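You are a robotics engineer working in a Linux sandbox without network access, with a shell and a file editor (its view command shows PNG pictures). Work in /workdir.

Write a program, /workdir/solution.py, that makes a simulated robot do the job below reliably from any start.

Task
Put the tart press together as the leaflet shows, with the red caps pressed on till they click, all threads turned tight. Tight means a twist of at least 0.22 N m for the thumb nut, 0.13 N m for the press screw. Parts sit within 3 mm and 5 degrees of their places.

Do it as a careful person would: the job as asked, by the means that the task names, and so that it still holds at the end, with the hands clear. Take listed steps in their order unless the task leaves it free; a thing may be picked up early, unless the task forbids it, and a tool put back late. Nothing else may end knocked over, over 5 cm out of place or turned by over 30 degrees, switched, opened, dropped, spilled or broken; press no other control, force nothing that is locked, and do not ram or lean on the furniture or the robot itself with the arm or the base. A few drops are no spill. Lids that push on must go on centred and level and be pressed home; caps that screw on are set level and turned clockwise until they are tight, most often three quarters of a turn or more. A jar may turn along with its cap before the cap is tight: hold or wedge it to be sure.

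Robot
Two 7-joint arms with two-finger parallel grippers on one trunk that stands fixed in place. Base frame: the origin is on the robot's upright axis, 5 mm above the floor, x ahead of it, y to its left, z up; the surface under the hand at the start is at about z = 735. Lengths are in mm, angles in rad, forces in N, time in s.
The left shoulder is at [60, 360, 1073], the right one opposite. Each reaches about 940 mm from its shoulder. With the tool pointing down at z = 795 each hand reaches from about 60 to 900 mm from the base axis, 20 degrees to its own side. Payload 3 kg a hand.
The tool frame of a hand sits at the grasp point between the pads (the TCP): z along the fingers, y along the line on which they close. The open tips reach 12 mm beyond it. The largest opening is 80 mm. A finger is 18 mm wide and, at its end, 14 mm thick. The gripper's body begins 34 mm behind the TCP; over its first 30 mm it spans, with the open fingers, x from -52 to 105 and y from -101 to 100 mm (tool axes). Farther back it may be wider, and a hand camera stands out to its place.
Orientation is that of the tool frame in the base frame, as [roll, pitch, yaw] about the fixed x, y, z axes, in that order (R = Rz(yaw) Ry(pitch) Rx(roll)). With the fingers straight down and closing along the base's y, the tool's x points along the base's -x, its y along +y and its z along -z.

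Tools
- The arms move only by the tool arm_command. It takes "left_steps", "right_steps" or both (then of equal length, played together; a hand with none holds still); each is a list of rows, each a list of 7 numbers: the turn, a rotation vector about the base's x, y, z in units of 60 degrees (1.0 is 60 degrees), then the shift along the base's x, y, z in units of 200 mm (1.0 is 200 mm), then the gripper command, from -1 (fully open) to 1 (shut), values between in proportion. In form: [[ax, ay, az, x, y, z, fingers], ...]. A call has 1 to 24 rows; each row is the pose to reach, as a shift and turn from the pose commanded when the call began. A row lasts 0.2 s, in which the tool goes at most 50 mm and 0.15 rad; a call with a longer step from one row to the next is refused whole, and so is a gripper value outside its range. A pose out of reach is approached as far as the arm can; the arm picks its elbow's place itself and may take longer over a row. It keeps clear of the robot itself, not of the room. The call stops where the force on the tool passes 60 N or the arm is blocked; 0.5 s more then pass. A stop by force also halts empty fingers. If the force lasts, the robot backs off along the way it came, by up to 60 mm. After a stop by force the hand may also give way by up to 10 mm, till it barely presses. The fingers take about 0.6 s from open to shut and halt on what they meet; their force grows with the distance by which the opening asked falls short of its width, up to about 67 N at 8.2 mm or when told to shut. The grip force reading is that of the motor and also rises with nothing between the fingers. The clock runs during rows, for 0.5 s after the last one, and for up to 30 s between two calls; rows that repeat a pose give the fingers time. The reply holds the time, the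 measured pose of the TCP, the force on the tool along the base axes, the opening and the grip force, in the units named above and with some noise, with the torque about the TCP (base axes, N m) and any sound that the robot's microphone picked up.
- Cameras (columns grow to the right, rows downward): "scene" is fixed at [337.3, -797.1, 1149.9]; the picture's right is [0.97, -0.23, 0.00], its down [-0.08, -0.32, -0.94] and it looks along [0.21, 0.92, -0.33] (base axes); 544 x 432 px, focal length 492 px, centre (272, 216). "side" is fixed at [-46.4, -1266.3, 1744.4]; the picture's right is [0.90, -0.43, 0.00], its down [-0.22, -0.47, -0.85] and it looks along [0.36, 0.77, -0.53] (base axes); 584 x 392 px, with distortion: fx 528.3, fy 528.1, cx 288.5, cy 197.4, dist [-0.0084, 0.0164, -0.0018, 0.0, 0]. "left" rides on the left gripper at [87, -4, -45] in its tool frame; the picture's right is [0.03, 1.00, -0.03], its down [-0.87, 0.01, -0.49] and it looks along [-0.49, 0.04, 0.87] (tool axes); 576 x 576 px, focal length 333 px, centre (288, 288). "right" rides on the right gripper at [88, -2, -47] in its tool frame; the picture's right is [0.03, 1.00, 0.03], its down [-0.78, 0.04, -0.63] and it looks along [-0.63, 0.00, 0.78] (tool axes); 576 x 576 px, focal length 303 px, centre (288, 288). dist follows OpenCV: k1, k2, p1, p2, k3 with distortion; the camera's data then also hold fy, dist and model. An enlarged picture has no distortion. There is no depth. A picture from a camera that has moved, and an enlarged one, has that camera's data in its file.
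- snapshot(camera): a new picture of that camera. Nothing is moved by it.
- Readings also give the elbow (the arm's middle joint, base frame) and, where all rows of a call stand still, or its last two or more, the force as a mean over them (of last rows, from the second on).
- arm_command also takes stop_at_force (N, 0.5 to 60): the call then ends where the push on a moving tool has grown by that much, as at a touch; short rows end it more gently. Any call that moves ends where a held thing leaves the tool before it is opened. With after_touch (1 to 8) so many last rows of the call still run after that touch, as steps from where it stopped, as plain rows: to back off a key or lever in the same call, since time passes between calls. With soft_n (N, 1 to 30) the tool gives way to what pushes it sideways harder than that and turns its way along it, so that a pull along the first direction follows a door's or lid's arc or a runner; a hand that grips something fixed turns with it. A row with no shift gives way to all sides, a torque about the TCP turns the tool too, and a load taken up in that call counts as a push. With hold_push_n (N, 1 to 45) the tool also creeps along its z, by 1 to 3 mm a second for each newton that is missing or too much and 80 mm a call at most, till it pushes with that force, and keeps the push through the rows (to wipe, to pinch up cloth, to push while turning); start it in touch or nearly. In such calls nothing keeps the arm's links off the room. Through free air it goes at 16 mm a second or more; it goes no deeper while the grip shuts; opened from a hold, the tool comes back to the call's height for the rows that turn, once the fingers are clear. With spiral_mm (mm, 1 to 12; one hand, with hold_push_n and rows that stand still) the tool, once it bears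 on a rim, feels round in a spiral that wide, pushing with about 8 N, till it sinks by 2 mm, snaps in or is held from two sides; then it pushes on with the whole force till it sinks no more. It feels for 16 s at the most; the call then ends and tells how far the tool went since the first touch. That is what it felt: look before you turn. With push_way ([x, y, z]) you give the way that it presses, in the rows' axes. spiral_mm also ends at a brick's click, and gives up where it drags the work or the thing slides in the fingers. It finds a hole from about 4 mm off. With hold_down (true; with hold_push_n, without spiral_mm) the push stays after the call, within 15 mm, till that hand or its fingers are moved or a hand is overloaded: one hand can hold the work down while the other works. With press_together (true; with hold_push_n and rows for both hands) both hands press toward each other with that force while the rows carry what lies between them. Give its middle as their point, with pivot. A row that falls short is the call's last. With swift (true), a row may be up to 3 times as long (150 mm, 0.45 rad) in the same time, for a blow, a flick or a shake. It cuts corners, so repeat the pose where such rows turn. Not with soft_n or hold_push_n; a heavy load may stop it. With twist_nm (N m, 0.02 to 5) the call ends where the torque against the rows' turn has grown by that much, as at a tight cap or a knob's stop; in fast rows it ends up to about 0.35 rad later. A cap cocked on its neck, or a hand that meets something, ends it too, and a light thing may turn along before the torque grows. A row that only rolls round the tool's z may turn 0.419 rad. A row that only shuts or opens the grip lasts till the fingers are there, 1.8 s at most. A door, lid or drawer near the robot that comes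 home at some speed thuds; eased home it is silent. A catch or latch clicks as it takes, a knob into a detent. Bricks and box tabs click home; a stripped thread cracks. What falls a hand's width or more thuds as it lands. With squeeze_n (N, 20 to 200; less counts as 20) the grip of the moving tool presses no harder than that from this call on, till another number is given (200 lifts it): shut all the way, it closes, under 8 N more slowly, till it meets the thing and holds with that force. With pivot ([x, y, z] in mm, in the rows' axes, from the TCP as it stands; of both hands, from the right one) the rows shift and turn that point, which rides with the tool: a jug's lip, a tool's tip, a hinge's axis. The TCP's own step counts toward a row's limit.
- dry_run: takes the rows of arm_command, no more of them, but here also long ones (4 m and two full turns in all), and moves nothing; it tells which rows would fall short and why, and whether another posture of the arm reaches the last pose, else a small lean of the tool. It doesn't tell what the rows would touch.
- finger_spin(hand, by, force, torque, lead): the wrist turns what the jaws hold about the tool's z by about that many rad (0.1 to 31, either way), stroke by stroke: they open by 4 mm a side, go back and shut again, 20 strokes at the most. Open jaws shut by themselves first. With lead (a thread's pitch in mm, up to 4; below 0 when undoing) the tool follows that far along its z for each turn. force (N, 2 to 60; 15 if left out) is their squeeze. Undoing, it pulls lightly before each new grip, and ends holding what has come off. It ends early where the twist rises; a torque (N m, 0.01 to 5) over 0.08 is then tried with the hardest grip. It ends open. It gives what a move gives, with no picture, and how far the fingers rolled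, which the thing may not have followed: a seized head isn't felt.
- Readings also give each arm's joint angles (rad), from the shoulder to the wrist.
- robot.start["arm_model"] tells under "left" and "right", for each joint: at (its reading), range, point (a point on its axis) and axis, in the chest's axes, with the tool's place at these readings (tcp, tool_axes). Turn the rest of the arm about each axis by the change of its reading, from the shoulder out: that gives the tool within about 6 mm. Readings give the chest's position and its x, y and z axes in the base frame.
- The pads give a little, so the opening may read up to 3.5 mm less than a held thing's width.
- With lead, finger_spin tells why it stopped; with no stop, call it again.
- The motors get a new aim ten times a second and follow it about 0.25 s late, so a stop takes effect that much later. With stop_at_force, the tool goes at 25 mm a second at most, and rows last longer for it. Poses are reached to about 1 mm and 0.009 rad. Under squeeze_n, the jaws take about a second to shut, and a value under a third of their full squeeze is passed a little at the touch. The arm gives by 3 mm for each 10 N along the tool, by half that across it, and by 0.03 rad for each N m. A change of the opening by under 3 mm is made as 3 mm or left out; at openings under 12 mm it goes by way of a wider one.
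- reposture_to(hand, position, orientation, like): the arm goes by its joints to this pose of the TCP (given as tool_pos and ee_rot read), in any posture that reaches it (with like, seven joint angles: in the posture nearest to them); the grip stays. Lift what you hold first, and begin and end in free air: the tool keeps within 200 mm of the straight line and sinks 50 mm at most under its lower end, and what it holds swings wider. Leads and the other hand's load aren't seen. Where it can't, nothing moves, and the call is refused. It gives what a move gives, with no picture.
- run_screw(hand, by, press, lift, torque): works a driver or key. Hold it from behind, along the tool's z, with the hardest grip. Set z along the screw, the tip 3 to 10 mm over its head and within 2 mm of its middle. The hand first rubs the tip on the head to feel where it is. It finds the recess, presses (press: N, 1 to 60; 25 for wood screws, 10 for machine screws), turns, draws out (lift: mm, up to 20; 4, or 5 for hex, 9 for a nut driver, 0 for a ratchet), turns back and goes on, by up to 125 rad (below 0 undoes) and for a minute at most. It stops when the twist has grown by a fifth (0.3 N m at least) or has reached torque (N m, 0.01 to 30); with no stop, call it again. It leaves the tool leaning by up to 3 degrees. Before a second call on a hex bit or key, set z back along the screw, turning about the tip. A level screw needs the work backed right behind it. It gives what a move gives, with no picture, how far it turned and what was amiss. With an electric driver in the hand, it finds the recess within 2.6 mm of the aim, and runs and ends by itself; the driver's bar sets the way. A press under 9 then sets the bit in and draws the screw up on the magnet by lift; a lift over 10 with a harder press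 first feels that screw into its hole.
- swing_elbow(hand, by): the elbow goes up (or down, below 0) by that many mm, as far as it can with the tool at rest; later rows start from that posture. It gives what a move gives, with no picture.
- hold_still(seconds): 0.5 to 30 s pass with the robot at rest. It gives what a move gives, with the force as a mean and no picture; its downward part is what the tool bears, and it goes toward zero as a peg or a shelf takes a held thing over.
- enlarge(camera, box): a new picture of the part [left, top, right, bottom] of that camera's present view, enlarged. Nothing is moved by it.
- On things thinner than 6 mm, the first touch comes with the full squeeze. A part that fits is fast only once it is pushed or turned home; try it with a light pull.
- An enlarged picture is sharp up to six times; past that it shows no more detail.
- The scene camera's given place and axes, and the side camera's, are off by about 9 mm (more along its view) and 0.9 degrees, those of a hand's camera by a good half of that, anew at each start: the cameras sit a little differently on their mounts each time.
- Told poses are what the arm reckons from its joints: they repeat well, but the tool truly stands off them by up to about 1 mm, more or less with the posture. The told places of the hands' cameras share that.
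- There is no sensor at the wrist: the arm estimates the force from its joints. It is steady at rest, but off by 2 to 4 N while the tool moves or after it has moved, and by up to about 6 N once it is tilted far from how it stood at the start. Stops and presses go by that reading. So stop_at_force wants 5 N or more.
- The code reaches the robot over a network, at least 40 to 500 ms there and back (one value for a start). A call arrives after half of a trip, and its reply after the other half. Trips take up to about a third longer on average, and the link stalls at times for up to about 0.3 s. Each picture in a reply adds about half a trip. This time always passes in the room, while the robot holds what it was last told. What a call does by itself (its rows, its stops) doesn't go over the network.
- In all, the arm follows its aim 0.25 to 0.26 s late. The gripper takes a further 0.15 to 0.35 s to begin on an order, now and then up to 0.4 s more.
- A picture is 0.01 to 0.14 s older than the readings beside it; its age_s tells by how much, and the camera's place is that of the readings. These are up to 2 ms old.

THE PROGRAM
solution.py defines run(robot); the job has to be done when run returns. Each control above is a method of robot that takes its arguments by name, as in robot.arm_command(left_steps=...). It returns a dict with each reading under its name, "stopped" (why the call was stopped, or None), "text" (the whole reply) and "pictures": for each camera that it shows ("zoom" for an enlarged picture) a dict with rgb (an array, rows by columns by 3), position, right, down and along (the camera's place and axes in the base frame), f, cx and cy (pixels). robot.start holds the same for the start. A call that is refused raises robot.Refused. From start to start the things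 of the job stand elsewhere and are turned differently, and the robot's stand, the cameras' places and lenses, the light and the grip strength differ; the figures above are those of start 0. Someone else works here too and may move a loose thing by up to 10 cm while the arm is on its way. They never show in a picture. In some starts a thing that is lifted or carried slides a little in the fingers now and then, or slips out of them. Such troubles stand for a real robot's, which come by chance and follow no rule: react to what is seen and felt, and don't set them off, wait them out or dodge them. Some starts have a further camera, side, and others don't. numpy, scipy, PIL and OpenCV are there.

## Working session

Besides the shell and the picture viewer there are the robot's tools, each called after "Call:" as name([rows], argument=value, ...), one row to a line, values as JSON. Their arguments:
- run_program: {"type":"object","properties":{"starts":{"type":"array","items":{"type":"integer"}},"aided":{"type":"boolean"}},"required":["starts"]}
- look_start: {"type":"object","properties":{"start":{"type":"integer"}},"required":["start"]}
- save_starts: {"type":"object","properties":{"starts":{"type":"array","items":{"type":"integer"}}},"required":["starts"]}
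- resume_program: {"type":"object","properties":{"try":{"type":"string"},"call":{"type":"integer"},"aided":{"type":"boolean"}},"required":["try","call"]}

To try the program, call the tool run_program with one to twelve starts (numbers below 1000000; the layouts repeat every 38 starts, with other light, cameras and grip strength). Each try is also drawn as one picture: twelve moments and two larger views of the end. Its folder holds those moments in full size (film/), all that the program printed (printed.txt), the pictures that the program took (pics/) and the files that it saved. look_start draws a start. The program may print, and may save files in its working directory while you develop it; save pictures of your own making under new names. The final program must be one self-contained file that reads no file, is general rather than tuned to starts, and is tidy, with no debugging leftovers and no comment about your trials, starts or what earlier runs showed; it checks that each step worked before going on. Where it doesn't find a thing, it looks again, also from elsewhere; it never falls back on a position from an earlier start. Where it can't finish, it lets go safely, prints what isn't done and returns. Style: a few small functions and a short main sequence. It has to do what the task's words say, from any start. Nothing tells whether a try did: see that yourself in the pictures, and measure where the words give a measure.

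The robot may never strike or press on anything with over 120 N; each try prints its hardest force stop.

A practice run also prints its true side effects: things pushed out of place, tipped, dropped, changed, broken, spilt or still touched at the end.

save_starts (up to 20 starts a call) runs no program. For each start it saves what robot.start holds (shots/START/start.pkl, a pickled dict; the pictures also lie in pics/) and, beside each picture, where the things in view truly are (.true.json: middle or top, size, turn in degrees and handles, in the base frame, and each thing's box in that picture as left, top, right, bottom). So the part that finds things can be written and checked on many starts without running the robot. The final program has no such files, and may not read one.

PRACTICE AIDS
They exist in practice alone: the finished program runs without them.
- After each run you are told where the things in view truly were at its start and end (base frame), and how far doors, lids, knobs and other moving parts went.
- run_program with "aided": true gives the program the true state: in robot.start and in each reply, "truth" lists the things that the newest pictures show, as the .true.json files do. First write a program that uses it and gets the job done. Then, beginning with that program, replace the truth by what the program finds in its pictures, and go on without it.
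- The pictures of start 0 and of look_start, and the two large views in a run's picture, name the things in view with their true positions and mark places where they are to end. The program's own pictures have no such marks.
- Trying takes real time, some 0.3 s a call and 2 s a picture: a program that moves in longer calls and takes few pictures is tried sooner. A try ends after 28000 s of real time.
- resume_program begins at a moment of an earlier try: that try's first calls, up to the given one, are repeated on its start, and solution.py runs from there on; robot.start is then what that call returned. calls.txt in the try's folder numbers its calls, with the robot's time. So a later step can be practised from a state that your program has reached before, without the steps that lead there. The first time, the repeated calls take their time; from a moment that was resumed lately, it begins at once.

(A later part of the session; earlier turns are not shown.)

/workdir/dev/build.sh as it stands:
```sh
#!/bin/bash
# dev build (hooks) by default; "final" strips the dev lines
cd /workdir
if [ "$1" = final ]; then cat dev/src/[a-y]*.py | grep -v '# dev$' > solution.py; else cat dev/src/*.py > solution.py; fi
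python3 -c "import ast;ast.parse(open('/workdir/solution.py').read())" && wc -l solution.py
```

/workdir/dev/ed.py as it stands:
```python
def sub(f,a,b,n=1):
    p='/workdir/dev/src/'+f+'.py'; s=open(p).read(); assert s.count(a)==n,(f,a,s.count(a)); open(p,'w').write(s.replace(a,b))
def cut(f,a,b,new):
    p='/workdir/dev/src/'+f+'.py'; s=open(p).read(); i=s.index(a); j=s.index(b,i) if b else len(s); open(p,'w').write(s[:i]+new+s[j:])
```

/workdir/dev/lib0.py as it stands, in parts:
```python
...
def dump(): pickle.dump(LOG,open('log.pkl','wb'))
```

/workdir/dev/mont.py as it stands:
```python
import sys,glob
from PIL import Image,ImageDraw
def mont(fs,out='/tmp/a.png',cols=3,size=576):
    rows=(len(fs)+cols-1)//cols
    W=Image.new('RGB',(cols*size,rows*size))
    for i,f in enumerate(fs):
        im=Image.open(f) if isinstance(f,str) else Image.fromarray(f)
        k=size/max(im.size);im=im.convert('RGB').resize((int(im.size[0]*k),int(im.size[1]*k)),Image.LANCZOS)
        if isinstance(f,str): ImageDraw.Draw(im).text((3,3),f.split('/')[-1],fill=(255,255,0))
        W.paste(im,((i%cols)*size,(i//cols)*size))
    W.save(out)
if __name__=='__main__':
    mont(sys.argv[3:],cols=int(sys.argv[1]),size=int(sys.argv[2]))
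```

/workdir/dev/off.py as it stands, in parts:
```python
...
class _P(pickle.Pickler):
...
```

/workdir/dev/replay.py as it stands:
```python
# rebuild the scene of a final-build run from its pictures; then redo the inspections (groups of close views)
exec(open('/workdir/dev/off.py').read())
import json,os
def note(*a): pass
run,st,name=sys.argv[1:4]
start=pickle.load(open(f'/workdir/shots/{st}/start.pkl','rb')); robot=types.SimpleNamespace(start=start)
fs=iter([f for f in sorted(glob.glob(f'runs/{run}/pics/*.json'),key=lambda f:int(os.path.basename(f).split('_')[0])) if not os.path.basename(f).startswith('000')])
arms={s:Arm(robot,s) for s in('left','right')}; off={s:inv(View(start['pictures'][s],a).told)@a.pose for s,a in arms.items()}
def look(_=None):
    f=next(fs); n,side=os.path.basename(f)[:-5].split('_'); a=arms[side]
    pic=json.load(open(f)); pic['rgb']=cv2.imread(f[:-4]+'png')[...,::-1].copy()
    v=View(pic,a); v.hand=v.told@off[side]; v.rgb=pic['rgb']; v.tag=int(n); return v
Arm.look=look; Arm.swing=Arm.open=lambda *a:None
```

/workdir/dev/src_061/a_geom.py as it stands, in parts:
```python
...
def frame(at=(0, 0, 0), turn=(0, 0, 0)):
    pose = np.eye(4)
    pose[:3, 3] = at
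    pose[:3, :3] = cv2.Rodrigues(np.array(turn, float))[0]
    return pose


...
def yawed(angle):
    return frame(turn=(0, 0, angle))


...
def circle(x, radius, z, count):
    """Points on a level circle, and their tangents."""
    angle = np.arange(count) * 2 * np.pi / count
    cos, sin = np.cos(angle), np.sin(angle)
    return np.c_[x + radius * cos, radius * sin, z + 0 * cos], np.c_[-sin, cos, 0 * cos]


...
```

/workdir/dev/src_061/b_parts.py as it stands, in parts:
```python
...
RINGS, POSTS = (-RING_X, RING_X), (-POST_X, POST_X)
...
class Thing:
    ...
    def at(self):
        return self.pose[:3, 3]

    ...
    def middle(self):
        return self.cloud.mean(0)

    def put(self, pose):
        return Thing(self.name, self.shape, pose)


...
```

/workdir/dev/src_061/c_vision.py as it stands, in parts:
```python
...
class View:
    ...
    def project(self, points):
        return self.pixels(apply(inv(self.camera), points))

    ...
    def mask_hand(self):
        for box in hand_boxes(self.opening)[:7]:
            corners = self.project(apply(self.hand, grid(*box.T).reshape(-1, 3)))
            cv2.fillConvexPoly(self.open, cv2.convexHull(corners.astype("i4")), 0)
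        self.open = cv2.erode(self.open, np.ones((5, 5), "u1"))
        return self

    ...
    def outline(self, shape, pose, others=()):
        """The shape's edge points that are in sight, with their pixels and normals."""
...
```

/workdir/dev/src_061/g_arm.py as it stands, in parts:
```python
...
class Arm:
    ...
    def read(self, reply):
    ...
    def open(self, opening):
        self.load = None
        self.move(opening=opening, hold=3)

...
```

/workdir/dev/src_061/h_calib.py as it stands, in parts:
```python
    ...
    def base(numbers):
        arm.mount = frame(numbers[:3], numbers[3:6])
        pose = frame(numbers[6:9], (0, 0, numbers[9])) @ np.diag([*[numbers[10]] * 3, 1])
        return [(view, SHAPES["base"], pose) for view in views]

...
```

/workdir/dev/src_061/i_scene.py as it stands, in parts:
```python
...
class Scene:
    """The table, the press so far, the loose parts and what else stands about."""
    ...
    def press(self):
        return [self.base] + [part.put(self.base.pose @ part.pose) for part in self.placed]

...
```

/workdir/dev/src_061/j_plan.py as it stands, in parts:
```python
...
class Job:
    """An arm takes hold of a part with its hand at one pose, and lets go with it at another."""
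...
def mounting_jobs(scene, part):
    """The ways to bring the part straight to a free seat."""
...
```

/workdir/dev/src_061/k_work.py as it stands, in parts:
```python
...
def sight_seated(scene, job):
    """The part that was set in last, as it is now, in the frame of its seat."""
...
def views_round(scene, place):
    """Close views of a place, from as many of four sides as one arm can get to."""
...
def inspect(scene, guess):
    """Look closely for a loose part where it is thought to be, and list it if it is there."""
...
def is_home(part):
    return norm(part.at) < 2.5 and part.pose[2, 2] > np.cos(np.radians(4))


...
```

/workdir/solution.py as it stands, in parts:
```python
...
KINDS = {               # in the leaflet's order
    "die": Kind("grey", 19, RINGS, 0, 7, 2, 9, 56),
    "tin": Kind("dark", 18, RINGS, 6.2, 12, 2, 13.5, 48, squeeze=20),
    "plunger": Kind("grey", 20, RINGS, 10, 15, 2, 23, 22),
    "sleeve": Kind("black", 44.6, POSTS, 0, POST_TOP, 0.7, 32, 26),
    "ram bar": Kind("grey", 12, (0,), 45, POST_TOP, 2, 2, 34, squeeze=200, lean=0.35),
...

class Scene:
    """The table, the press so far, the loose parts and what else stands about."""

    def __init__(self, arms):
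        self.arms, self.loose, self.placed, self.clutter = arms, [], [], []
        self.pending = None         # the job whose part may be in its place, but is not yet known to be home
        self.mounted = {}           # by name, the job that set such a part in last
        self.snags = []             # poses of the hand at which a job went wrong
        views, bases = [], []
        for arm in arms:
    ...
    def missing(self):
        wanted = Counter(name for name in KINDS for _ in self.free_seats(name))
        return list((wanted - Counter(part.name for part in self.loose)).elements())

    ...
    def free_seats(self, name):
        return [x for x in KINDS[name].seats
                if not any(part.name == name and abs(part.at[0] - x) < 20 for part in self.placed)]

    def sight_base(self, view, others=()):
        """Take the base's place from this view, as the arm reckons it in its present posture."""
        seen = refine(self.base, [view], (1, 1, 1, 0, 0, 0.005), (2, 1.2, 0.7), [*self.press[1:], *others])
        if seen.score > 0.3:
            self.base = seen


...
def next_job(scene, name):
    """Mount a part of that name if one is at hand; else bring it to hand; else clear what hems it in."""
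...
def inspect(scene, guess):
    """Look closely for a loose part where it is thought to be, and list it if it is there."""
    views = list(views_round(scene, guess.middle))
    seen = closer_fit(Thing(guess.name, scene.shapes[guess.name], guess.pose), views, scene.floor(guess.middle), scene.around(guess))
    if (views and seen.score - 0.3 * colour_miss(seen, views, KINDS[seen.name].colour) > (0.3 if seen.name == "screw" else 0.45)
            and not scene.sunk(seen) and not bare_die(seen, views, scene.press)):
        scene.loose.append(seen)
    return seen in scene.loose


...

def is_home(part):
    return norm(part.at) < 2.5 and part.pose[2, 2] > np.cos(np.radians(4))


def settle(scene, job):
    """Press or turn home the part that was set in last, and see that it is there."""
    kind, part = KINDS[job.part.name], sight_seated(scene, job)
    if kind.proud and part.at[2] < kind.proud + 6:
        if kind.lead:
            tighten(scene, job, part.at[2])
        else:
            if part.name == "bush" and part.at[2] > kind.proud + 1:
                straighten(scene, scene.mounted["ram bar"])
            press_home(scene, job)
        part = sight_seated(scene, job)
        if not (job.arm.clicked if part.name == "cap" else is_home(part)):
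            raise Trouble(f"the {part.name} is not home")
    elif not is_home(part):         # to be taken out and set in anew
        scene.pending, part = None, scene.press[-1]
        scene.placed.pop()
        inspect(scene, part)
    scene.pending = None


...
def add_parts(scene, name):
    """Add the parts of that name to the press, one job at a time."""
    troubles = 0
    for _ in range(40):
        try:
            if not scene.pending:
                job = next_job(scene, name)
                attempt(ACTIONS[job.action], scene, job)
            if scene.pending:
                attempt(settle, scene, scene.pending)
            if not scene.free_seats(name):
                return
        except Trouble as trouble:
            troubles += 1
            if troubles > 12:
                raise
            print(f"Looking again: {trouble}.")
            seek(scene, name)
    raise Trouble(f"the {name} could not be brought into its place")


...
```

Call:
run_program(starts=[123,124,125,126,127])

```text
start 123: the program ran to its end; ended at 2527 s after 1017 calls; force stops 0; side effects: none; picture: runs/062_start123/film.png
truly, at the start (base frame, mm): press die middle [873.0, -316.0, 748.0], turned -7.0 degrees; fluted tart tin middle [504.0, -30.0, 748.0], turned -46.0 degrees; press plunger middle [651.0, 179.0, 767.0], turned -39.0 degrees; stop sleeve middle [765.0, -254.0, 760.0], turned 73.0 degrees; guide bush middle [454.0, 199.0, 749.0], turned -155.0 degrees; press die middle [521.0, 55.0, 748.0], turned 50.0 degrees; fluted tart tin middle [799.0, 240.0, 748.0], turned -180.0 degrees; press plunger middle [708.0, 285.0, 767.0], turned 61.0 degrees; stop sleeve middle [792.0, -299.0, 760.0], turned 114.0 degrees; guide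 bush middle [668.0, -430.0, 749.0], turned -106.0 degrees; ram bar middle [807.0, -18.0, 745.0], turned 104.0 degrees; thrust pad middle [535.0, -430.0, 748.0], turned -65.0 degrees; press bridge middle [708.0, -26.0, 747.0], turned -100.0 degrees; plunger cap middle [456.0, -136.0, 748.0], turned 45.0 degrees; thumb nut middle [721.0, -248.0, 747.0], turned 143.0 degrees; plunger cap middle [657.0, -276.0, 748.0], turned -91.0 degrees
truly, at the end (base frame, mm): press die middle [615.0, -64.0, 767.0], turned -65.0 degrees; fluted tart tin middle [612.0, 27.0, 772.0], turned -104.0 degrees; press plunger middle [612.0, 27.0, 794.0], turned -107.0 degrees; stop sleeve middle [616.0, -117.0, 779.0], turned 93.0 degrees; guide bush middle [610.0, 80.0, 811.0], turned -153.0 degrees; press die middle [611.0, 27.0, 767.0], turned 83.0 degrees; fluted tart tin middle [615.0, -64.0, 772.0], turned 127.0 degrees; press plunger middle [615.0, -63.0, 794.0], turned 8.0 degrees; stop sleeve middle [610.0, 80.0, 779.0], turned 111.0 degrees; guide bush middle [616.0, -117.0, 811.0], turned -105.0 degrees; ram bar middle [613.0, -18.0, 806.0], turned -88.0 degrees; thrust pad middle [613.0, -18.0, 813.0], turned -118.0 degrees; press bridge middle [613.0, -18.0, 860.0], turned 92.0 degrees; plunger cap middle [615.0, -63.0, 820.0], turned 101.0 degrees; thumb nut middle [616.0, -117.0, 871.0], turned 143.0 degrees; plunger cap middle [612.0, 27.0, 820.0], turned -114.0 degrees
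Looking again: the die is not in its place.
Looking again: the die is not between the fingers.
The tart press is put together.

start 124: the program ran to its end; ended at 1595 s after 836 calls; force stops 0; side effects: none; picture: runs/062_start124/film.png
truly, at the start (base frame, mm): press die middle [701.0, 333.0, 749.0], turned -30.0 degrees; fluted tart tin middle [765.0, 373.0, 748.0], turned 48.0 degrees; press plunger middle [674.0, 229.0, 768.0], turned -171.0 degrees; stop sleeve middle [730.0, -253.0, 761.0], turned 26.0 degrees; guide bush middle [467.0, -137.0, 750.0], turned -174.0 degrees; press die middle [695.0, -191.0, 749.0], turned 165.0 degrees; fluted tart tin middle [522.0, 311.0, 748.0], turned -11.0 degrees; press plunger middle [466.0, 239.0, 768.0], turned -7.0 degrees; stop sleeve middle [430.0, 66.0, 761.0], turned -132.0 degrees; guide bush middle [652.0, 44.0, 750.0], turned -171.0 degrees; ram bar middle [702.0, 46.0, 745.0], turned -88.0 degrees; thrust pad middle [793.0, -142.0, 748.0], turned -176.0 degrees; press bridge middle [752.0, 59.0, 747.0], turned -88.0 degrees; plunger cap middle [761.0, -315.0, 748.0], turned -28.0 degrees; thumb nut middle [517.0, 30.0, 747.0], turned 13.0 degrees; plunger cap middle [662.0, -63.0, 748.0], turned 157.0 degrees
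truly, at the end (base frame, mm): press die middle [587.0, 86.0, 768.0], turned -97.0 degrees; fluted tart tin middle [588.0, 86.0, 774.0], turned -9.0 degrees; press plunger middle [674.0, 229.0, 768.0], turned -171.0 degrees; stop sleeve middle [730.0, -253.0, 761.0], turned 26.0 degrees; guide bush middle [467.0, -137.0, 750.0], turned -174.0 degrees; press die middle [592.0, -9.0, 768.0], turned -117.0 degrees; fluted tart tin middle [522.0, 311.0, 748.0], turned -11.0 degrees; press plunger middle [466.0, 239.0, 768.0], turned -7.0 degrees; stop sleeve middle [430.0, 66.0, 761.0], turned -132.0 degrees; guide bush middle [418.0, -41.0, 750.0], turned -126.0 degrees; ram bar middle [702.0, 46.0, 745.0], turned -88.0 degrees; thrust pad middle [793.0, -142.0, 748.0], turned -176.0 degrees; press bridge middle [752.0, 59.0, 747.0], turned -88.0 degrees; plunger cap middle [761.0, -315.0, 748.0], turned -28.0 degrees; thumb nut middle [662.0, 360.0, 747.0], turned -11.0 degrees; plunger cap middle [662.0, -63.0, 748.0], turned 157.0 degrees
Looking again: the nut is not where it was.
Looking again: the tin is out of the hands' reach.
Looking again: the tin is out of the hands' reach.
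Looking again: the tin is out of the hands' reach.
Looking again: the tin is out of the hands' reach.
Looking again: the tin is out of the hands' reach.
Looking again: the tin is out of the hands' reach.
Looking again: the tin is out of the hands' reach.
Looking again: the tin is out of the hands' reach.
Looking again: the tin is out of the hands' reach.
Looking again: the tin is out of the hands' reach.
Looking again: the tin is out of the hands' reach.
Stopped: the tin is out of the hands' reach. Not done: tin, plunger, sleeve, ram bar, bush, cap, pad, bridge, nut, screw.

start 125: the program ran to its end; ended at 1934 s after 886 calls; force stops 0; side effects: none; picture: runs/062_start125/film.png
truly, at the start (base frame, mm): press die middle [458.0, 166.0, 755.0], turned -5.0 degrees; fluted tart tin middle [472.0, -117.0, 755.0], turned -146.0 degrees; press plunger middle [538.0, 153.0, 774.0], turned -108.0 degrees; stop sleeve middle [784.0, -118.0, 767.0], turned 113.0 degrees; guide bush middle [708.0, 444.0, 756.0], turned 174.0 degrees; press die middle [709.0, -101.0, 755.0], turned -100.0 degrees; fluted tart tin middle [536.0, 81.0, 755.0], turned 83.0 degrees; press plunger middle [533.0, -15.0, 774.0], turned 113.0 degrees; stop sleeve middle [778.0, 539.0, 767.0], turned -63.0 degrees; guide bush middle [608.0, -111.0, 756.0], turned 41.0 degrees; ram bar middle [740.0, 280.0, 752.0], turned 83.0 degrees; thrust pad middle [624.0, 375.0, 755.0], turned -44.0 degrees; press bridge middle [826.0, 55.0, 754.0], turned 76.0 degrees; plunger cap middle [447.0, -271.0, 755.0], turned 78.0 degrees; thumb nut middle [488.0, 48.0, 754.0], turned 18.0 degrees; plunger cap middle [571.0, -289.0, 755.0], turned -59.0 degrees
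truly, at the end (base frame, mm): press die middle [658.0, 162.0, 774.0], turned -58.0 degrees; fluted tart tin middle [658.0, 161.0, 779.0], turned 149.0 degrees; press plunger middle [659.0, 161.0, 801.0], turned -171.0 degrees; stop sleeve middle [651.0, 17.0, 786.0], turned 113.0 degrees; guide bush middle [661.0, 215.0, 818.0], turned 176.0 degrees; press die middle [654.0, 70.0, 774.0], turned -43.0 degrees; fluted tart tin middle [654.0, 70.0, 779.0], turned 105.0 degrees; press plunger middle [654.0, 70.0, 801.0], turned 170.0 degrees; stop sleeve middle [662.0, 215.0, 786.0], turned -62.0 degrees; guide bush middle [651.0, 17.0, 818.0], turned 29.0 degrees; ram bar middle [656.0, 116.0, 813.0], turned 87.0 degrees; thrust pad middle [656.0, 116.0, 820.0], turned 8.0 degrees; press bridge middle [657.0, 116.0, 867.0], turned -93.0 degrees; plunger cap middle [659.0, 161.0, 828.0], turned 20.0 degrees; thumb nut middle [651.0, 17.0, 878.0], turned 77.0 degrees; plunger cap middle [654.0, 70.0, 828.0], turned -52.0 degrees
Looking again: the die is not between the fingers.
The tart press is put together.

start 126: the program ran to its end; ended at 1884 s after 812 calls; force stops 0; side effects: none; picture: runs/062_start126/film.png
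truly, at the start (base frame, mm): press die middle [776.0, 140.0, 757.0], turned 94.0 degrees; fluted tart tin middle [578.0, -331.0, 757.0], turned -167.0 degrees; press plunger middle [668.0, 227.0, 776.0], turned 67.0 degrees; stop sleeve middle [686.0, 342.0, 769.0], turned -83.0 degrees; guide bush middle [761.0, -335.0, 758.0], turned 62.0 degrees; press die middle [598.0, 218.0, 757.0], turned -18.0 degrees; fluted tart tin middle [612.0, -278.0, 757.0], turned -147.0 degrees; press plunger middle [664.0, -192.0, 776.0], turned 33.0 degrees; stop sleeve middle [804.0, -315.0, 769.0], turned 175.0 degrees; guide bush middle [535.0, -252.0, 758.0], turned -108.0 degrees; ram bar middle [758.0, -128.0, 754.0], turned -86.0 degrees; thrust pad middle [435.0, 337.0, 757.0], turned 98.0 degrees; press bridge middle [673.0, -39.0, 756.0], turned -88.0 degrees; plunger cap middle [391.0, -209.0, 757.0], turned -159.0 degrees; thumb nut middle [488.0, 23.0, 756.0], turned -30.0 degrees; plunger cap middle [680.0, -249.0, 757.0], turned 138.0 degrees
truly, at the end (base frame, mm): press die middle [575.0, -100.0, 776.0], turned 149.0 degrees; fluted tart tin middle [576.0, -100.0, 781.0], turned -126.0 degrees; press plunger middle [584.0, -11.0, 803.0], turned 3.0 degrees; stop sleeve middle [588.0, 42.0, 788.0], turned -82.0 degrees; guide bush middle [588.0, 42.0, 819.0], turned 62.0 degrees; press die middle [583.0, -10.0, 776.0], turned -83.0 degrees; fluted tart tin middle [584.0, -11.0, 781.0], turned 148.0 degrees; press plunger middle [576.0, -100.0, 803.0], turned 138.0 degrees; stop sleeve middle [571.0, -152.0, 788.0], turned 162.0 degrees; guide bush middle [571.0, -152.0, 819.0], turned -148.0 degrees; ram bar middle [580.0, -55.0, 814.0], turned -95.0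 degrees; thrust pad middle [580.0, -55.0, 821.0], turned 150.0 degrees; press bridge middle [580.0, -55.0, 867.0], turned -95.0 degrees; plunger cap middle [584.0, -11.0, 828.0], turned 131.0 degrees; thumb nut middle [588.0, 42.0, 878.0], turned -31.0 degrees; plunger cap middle [576.0, -100.0, 828.0], turned -172.0 degrees
The tart press is put together.

start 127: the program ran to its end; ended at 2223 s after 958 calls; force stops 0; side effects: none; picture: runs/062_start127/film.png
truly, at the start (base frame, mm): press die middle [517.0, -344.0, 750.0], turned -175.0 degrees; fluted tart tin middle [406.0, -237.0, 750.0], turned -63.0 degrees; press plunger middle [736.0, -384.0, 770.0], turned 104.0 degrees; stop sleeve middle [559.0, 181.0, 763.0], turned 110.0 degrees; guide bush middle [716.0, 149.0, 751.0], turned 38.0 degrees; press die middle [749.0, -250.0, 750.0], turned 85.0 degrees; fluted tart tin middle [452.0, -446.0, 750.0], turned 2.0 degrees; press plunger middle [371.0, -175.0, 770.0], turned 114.0 degrees; stop sleeve middle [597.0, 403.0, 763.0], turned 130.0 degrees; guide bush middle [653.0, 265.0, 751.0], turned -1.0 degrees; ram bar middle [761.0, -14.0, 747.0], turned -92.0 degrees; thrust pad middle [396.0, 53.0, 750.0], turned 77.0 degrees; press bridge middle [687.0, -6.0, 749.0], turned 84.0 degrees; plunger cap middle [467.0, -369.0, 750.0], turned 43.0 degrees; thumb nut middle [455.0, 327.0, 749.0], turned -164.0 degrees; plunger cap middle [399.0, -64.0, 750.0], turned 162.0 degrees
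truly, at the end (base frame, mm): press die middle [573.0, 29.0, 770.0], turned 120.0 degrees; fluted tart tin middle [564.0, -66.0, 776.0], turned 2.0 degrees; press plunger middle [564.0, -66.0, 799.0], turned 159.0 degrees; stop sleeve middle [560.0, -122.0, 783.0], turned 129.0 degrees; guide bush middle [577.0, 84.0, 816.0], turned -13.0 degrees; press die middle [564.0, -66.0, 770.0], turned 150.0 degrees; fluted tart tin middle [572.0, 29.0, 776.0], turned -23.0 degrees; press plunger middle [573.0, 28.0, 799.0], turned 49.0 degrees; stop sleeve middle [578.0, 84.0, 783.0], turned 131.0 degrees; guide bush middle [559.0, -122.0, 816.0], turned -1.0 degrees; ram bar middle [568.0, -19.0, 811.0], turned -95.0 degrees; thrust pad middle [568.0, -19.0, 818.0], turned 122.0 degrees; press bridge middle [568.0, -19.0, 867.0], turned 85.0 degrees; plunger cap middle [572.0, 29.0, 827.0], turned -7.0 degrees; thumb nut middle [577.0, 85.0, 879.0], turned 29.0 degrees; plunger cap middle [564.0, -66.0, 826.0], turned -149.0 degrees
The tart press is put together.
```

```bash
cd /workdir; mkdir -p /tmp/sv; p=runs/062_start124/pics; ls $p/*.png | xargs -n1 basename | sort -n | tr '\n' ' ' | sed 's/.png//g; s/_left/l/g; s/_right/r/g' | cut -c30-560; python3 dev/mont.py 3 576 $p/006_left.png $(ls $p/*_left.png | sort -t/ -k4 -n | tail -7 | sed -n '1p;7p')
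```

```text
006l 009l 013l 017l 021l 024l 028l 032l 036l 039l 044r 048r 051r 055r 059r 062r 066r 070r 074r 077r 084l 088l 095l 105l 113r 117r 124r 134r 142l 145l 152l 161l 166l 170l 175l 179l 187r 190r 197r 207r 211r 215r 220r 228l 233l 237l 247l 250l 253l 256l 260l 263l 266l 269r 272r 275r 278r 282r 285r 288r 295l 300l 304l 309l 312l 318l 328l 332l 336l 340l 350l 353l 356l 359l 362l 365l 369l 372r 375r 378r 381r 384r 387r 390r 400l 403l 406l 409l 412l 415l 418l 421r 425r 428r 431r 434r 437r 440r 450l 453l 456l 459l 462l 465l 468l 471r 4
```

View /tmp/a.png

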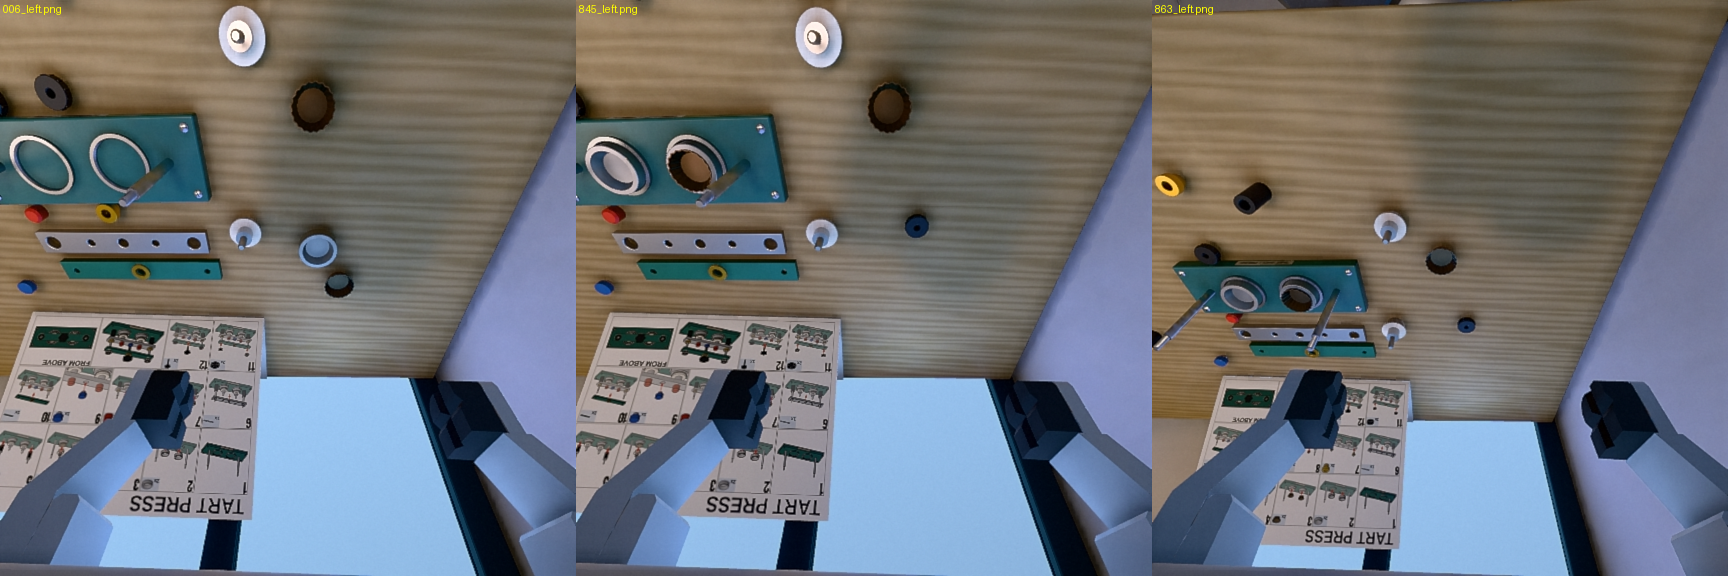

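Call:
save_starts(starts=[124,123])

```text
shots/124: start.pkl, pics/000_scene.true.json, pics/000_right.true.json, pics/000_left.true.json, pics/000_side.true.json
shots/123: start.pkl, pics/000_scene.true.json, pics/000_right.true.json, pics/000_left.true.json, pics/000_side.true.json
```

```bash
cd /workdir && cat > dev/t27.py <<'E'
exec(open('/workdir/dev/replay.py').read())
sc=Scene(list(arms.values())); V={}; b0=sc.base; print(sc.scale)
while True:
    v=look()
    if v.tag>180: break
    if v.tag>140: v.opening=80 if v.tag>161 else 56; V[v.tag]=v.mask_hand()
sc.placed=[Thing('die',sc.shapes['die'],inv(sc.base.pose)@sc.seat('die',x)) for x in RINGS]
sc.loose=[p for p in sc.loose if p.name!='die' and not(p.name=='tin' and p.at[0]>700)]
seat=min((sc.seat('tin',x) for x in RINGS),key=lambda s:norm(s[:2,3]-(588,86)))
sc.placed.append(Thing('tin',sc.shapes['tin'],inv(sc.base.pose)@seat))
ims=[]
def note(*a): print(*[np.round(x,2) if not isinstance(x,str) else x for x in a])
def show(v,t):
    c=v.project(t.middle[None])[0].round().astype(int); r=70
    im=cv2.resize(np.clip((v.rgb[c[1]-r:c[1]+r,c[0]-r:c[0]+r]/255)**.6*255,0,255).astype('u1'),None,fx=3.5,fy=3.5,interpolation=cv2.INTER_CUBIC)
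    for u in v.outline(t.shape,t.pose,sc.press[:3])[1]: cv2.circle(im,tuple((((u-c+r+.5)*3.5-.5)*16).round().astype(int)),20,(255,0,255),-1,cv2.LINE_AA,4)
    ims.append(im)
travel=lambda *a,**k:None; Arm.look=lambda s:V[161]
job=Job('mount',0,arms['left'],sc.press[-1],48,seat,seat,seat)
p=sight_seated(sc,job); print(is_home(p))
part=sc.press[-1]; sc.placed.pop(); views_round=lambda *a:[V[t] for t in (166,170,175,179)]
inspect(sc,part); t=sc.loose[-1]; print((inv(seat)@t.pose)[:3,2:].T); [show(v,t) for v in views_round()]
print([j.cost for j in mounting_jobs(sc,t)])
mont(ims,cols=3,size=490)
for a in sc.arms: a.robot=None; a.pose=a.aim=a.rest
sc.first_images=[]; _P(open('dev/stuck124.pkl','wb')).dump(sc)
E
OMP_NUM_THREADS=1 python3 dev/t27.py 062_start124 124 tin; cat runs/0[345]*/notes.txt | grep 'seated tin' | tr -d '[]' | awk '{printf "%.0f\n", sqrt($7*$7+$8*$8)/10}' | sort -n | uniq -c | tr '\n' ' '
```

```text
0.9923421615115988
  base [-1.05  0.08 -0.7 ] -0.29 0.84
  seated tin [ 0.1  -0.34  0.88] [-6.71  4.19] 0.75
   bare [1.08]
True
inspected tin 0.0 [586.24  86.34  38.98] 1.49 0.74 
   bare [1.31]
[[ 0.03 -0.01  1.  ]
 [-0.08  0.27 -0.18]]
[np.float64(9.434226418986304), np.float64(9.620996629527253)]
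     20 0      98 1 
```

View /tmp/a.png

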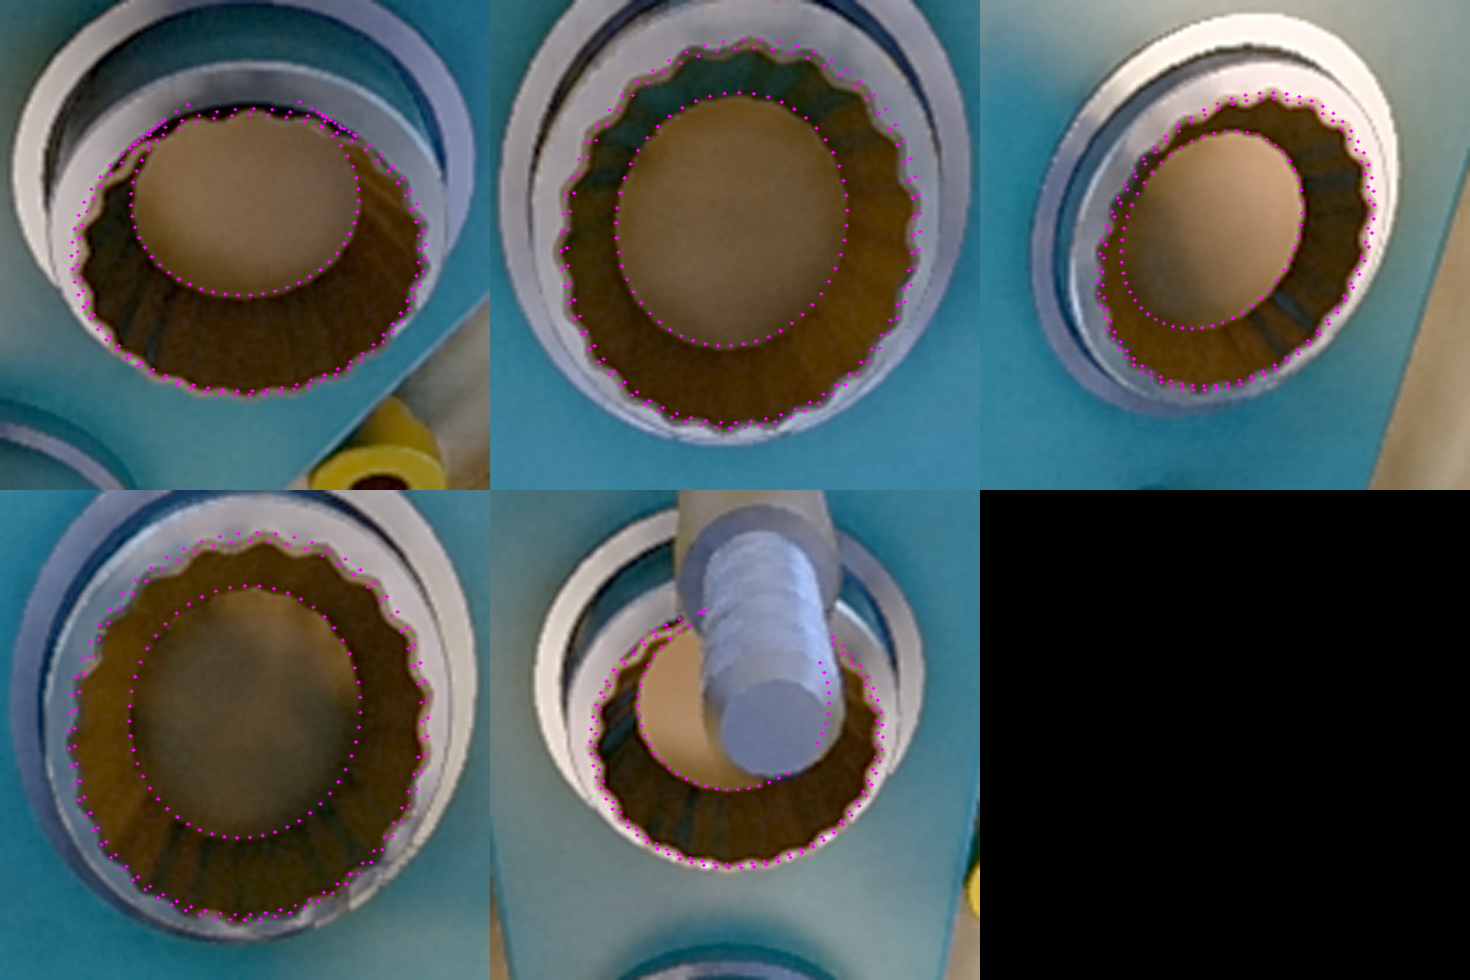

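```bash
cd /workdir && p=runs/062_start123/pics; python3 dev/mont.py 6 320 $(ls $p/*t.png | grep -v /000 | sort -t/ -k4 -n | sed -n '21,24p;39,52p'); ls $p/*.png | xargs -n1 basename | sort -n | tr '\n' ' ' | sed 's/.png//g; s/_left/l/g; s/_right/r/g' | cut -c130-420
```

```text
084l 088l 099l 111l 114l 117l 121l 124l 127l 131l 134r 137r 141r 144r 147r 151r 154r 162r 167r 171r 176r 179r 186r 196r 200r 204r 210r 223l 228l 232l 240r 243r 252l 256l 260l 270l 273l 276l 279l 283l 286l 289l 292r 295r 298r 302r 305r 308r 311r 319r 323r 327r 332r 335r 341r 351r 355r 358r 3
```

View /tmp/a.png

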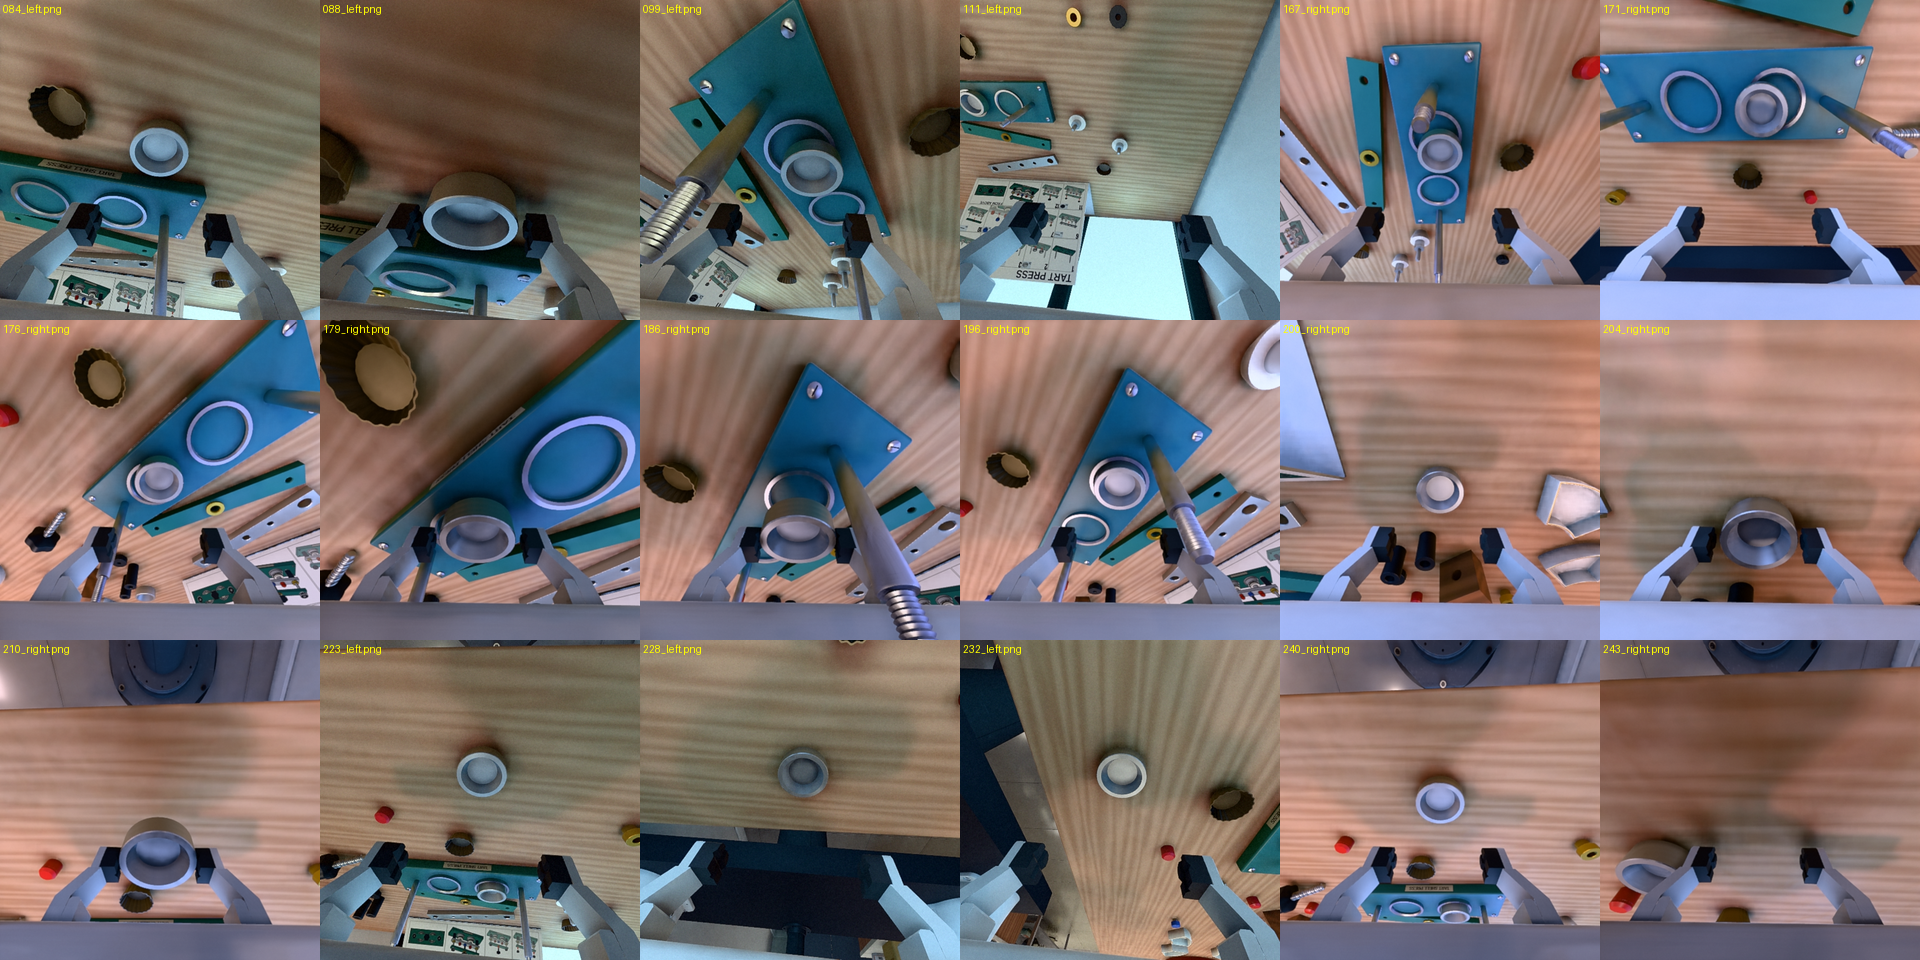

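```bash
cd /workdir && python3 - <<'E'
s=open('dev/t27.py').read()
s=s[:s.index('p=sight_seated')]+'''
show=lambda *a:None
def note(*a): pass
for yaw in np.linspace(0,6.2,12):
  for db,op in(((0,0,0),57),((.6,0,.6),57),((-1,0,-1),57)):
    sc.base=b0.put(frame(db)@b0.pose); sc.placed[2:]=[Thing('tin',sc.shapes['tin'],inv(b0.pose)@seat@yawed(yaw))]
    for d in sc.placed[:2]: d.pose[:3,3]=(np.sign(d.at[0])*48*sc.scale,0,0)+np.random.randn(3)*.5
    p=sight_seated(sc,job); print(p.at.round(1),round(p.score,2),end='  ')
  print()
'''
open('dev/t28.py','w').write(s)
E
OMP_NUM_THREADS=1 python3 dev/t28.py 062_start124 124 tin;  cat runs/0[345]*/notes.txt | grep '  seated ' | sed 's/ram bar/bar/' | tr -d '[]' | awk '{d=sqrt($4*$4+$5*$5+$6*$6); k=$3; n[k]++; if(d>1.5&&d<=2) a[k]++; if(d>2&&d<=2.5) b[k]++; if(d>2.5&&d<4) c[k]++; if($6<-1.5) l[k]++} END{for(k in n) print k,n[k],a[k]+0,b[k]+0,c[k]+0,"low",l[k]+0}'
```

```text
0.9923421615115988
[ 0.1 -0.4  0.8] 0.0  [-0.3  0.3 -1.6] 0.0  [ 0.1 -0.4  0.9] 0.0  
[ 0.1 -0.3  0.8] 0.0  [-0.3  0.3 -1.5] 0.0  [ 0.1 -0.3  0.9] 0.0  
[ 0.1 -0.3  0.8] 0.0  [-0.3  0.3 -1.6] 0.0  [ 0.1 -0.4  0.9] 0.0  
[ 0.1 -0.4  0.7] 0.0  [-0.3  0.2 -1.7] 0.0  [ 0.1 -0.4  0.8] 0.0  
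[ 0.1 -0.3  0.7] 0.0  [-0.3  0.2 -1.6] 0.0  [ 0.1 -0.4  0.7] 0.0  
[ 0.1 -0.4  0.7] 0.0  [-0.3  0.2 -2. ] 0.0  [ 0.1 -0.4  0.8] 0.0  
[ 0.1 -0.4  0.7] 0.0  [-0.4  0.3 -1.5] 0.0  [ 0.1 -0.4  0.8] 0.0  
[ 0.1 -0.3  0.8] 0.0  [-0.2  0.3 -1.8] 0.0  [ 0.1 -0.4  0.9] 0.0  
[ 0.1 -0.3  0.8] 0.0  [-0.2  0.3 -1.9] 0.0  [ 0.1 -0.4  1. ] 0.0  
[ 0.1 -0.3  0.7] 0.0  [-0.3  0.3 -1.2] 0.0  [ 0.  -0.4  0.9] 0.0  
[ 0.1 -0.3  0.7] 0.0  [-0.3  0.3 -1.9] 0.0  [ 0.  -0.4  1.1] 0.0  
[ 0.1 -0.3  0.8] 0.0  [-0.3  0.2 -2. ] 0.0  [ 0.1 -0.4  1.2] 0.0  
cap 238 19 6 10 low 0
tin 118 0 0 1 low 1
nut 214 0 0 0 low 0
pad 108 0 0 0 low 0
die 119 0 0 0 low 0
bush 249 4 4 14 low 1
plunger 116 2 0 0 low 2
bridge 53 0 0 0 low 0
screw 103 8 2 0 low 10
bar 58 2 0 0 low 0
sleeve 116 7 3 0 low 0
```

```bash
cd /workdir && python3 - <<'E'
exec(open('dev/ed.py').read())
sub('k_work','''def is_home(part):
    return norm(part.at) < 2.5 and part.pose[2, 2] > np.cos(np.radians(4))


''','',1)
sub('i_scene','''class Scene:
''','''def is_home(part):
    """Whether a part, given in the frame of its seat, is centred, down and level."""
    x, y, z = part.at
    return z > -4 and norm((x, y, max(z, 0))) < 2.5 and part.pose[2, 2] > np.cos(np.radians(4))


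class Scene:
''',1)
sub('i_scene','''    def sight_base(self''','''    def enlist(self, part):
        """List a part as loose; or as placed, if it is home in a seat where it needs no pressing or turning."""
        seats = [] if KINDS[part.name].proud else [self.seat(part.name, x) for x in self.free_seats(part.name)]
        if any(is_home(part.put(inv(seat) @ part.pose)) for seat in seats):
            self.placed.append(part.put(inv(self.base.pose) @ part.pose))
        else:
            self.loose.append(part)

    def sight_base(self''',1)
sub('k_work','''    """Look closely for a loose part where it is thought to be, and list it if it is there."""''','''    """Look closely for a part where it is thought to be. Lists it and returns True if it is there."""''',1)
sub('k_work','''        scene.loose.append(seen)
    return seen in scene.loose
''','''        scene.enlist(seen)
        return True
    return False
''',1)
sub('k_work','''            if not scene.pending:
''','''            if scene.free_seats(name) and not scene.pending:
''',1)
sub('k_work','''# to be taken out and set in anew''','''# to be set in anew, if a closer look bears this out''',1)
s=open('dev/t27.py').read()
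open('dev/t28.py','w').write(s[:s.index('inspect(sc,part); t=')]+"print(inspect(sc,part),sc.free_seats('tin'),sc.missing(),[p.name for p in sc.placed]); j=next_job(sc,'tin'); print(j.action,j.part.at,j.cost)\n")
E
OMP_NUM_THREADS=1 python3 dev/t28.py 062_start124 124 tin && dev/build.sh final && cp solution.py dev/final_063.py && cp -r dev/src dev/src_063
```

```text
0.9923421615115988
  base [-1.05  0.08 -0.7 ] -0.29 0.84
  seated tin [ 0.1  -0.34  0.88] [-6.71  4.19] 0.75
   bare [1.08]
True
inspected tin 0.0 [586.24  86.34  38.98] 1.49 0.74 
   bare [1.31]
True [-48] [] ['die', 'die', 'tin']
mount [520.72 310.76 738.5 ] 2.9574615918134377
1761 solution.py
```

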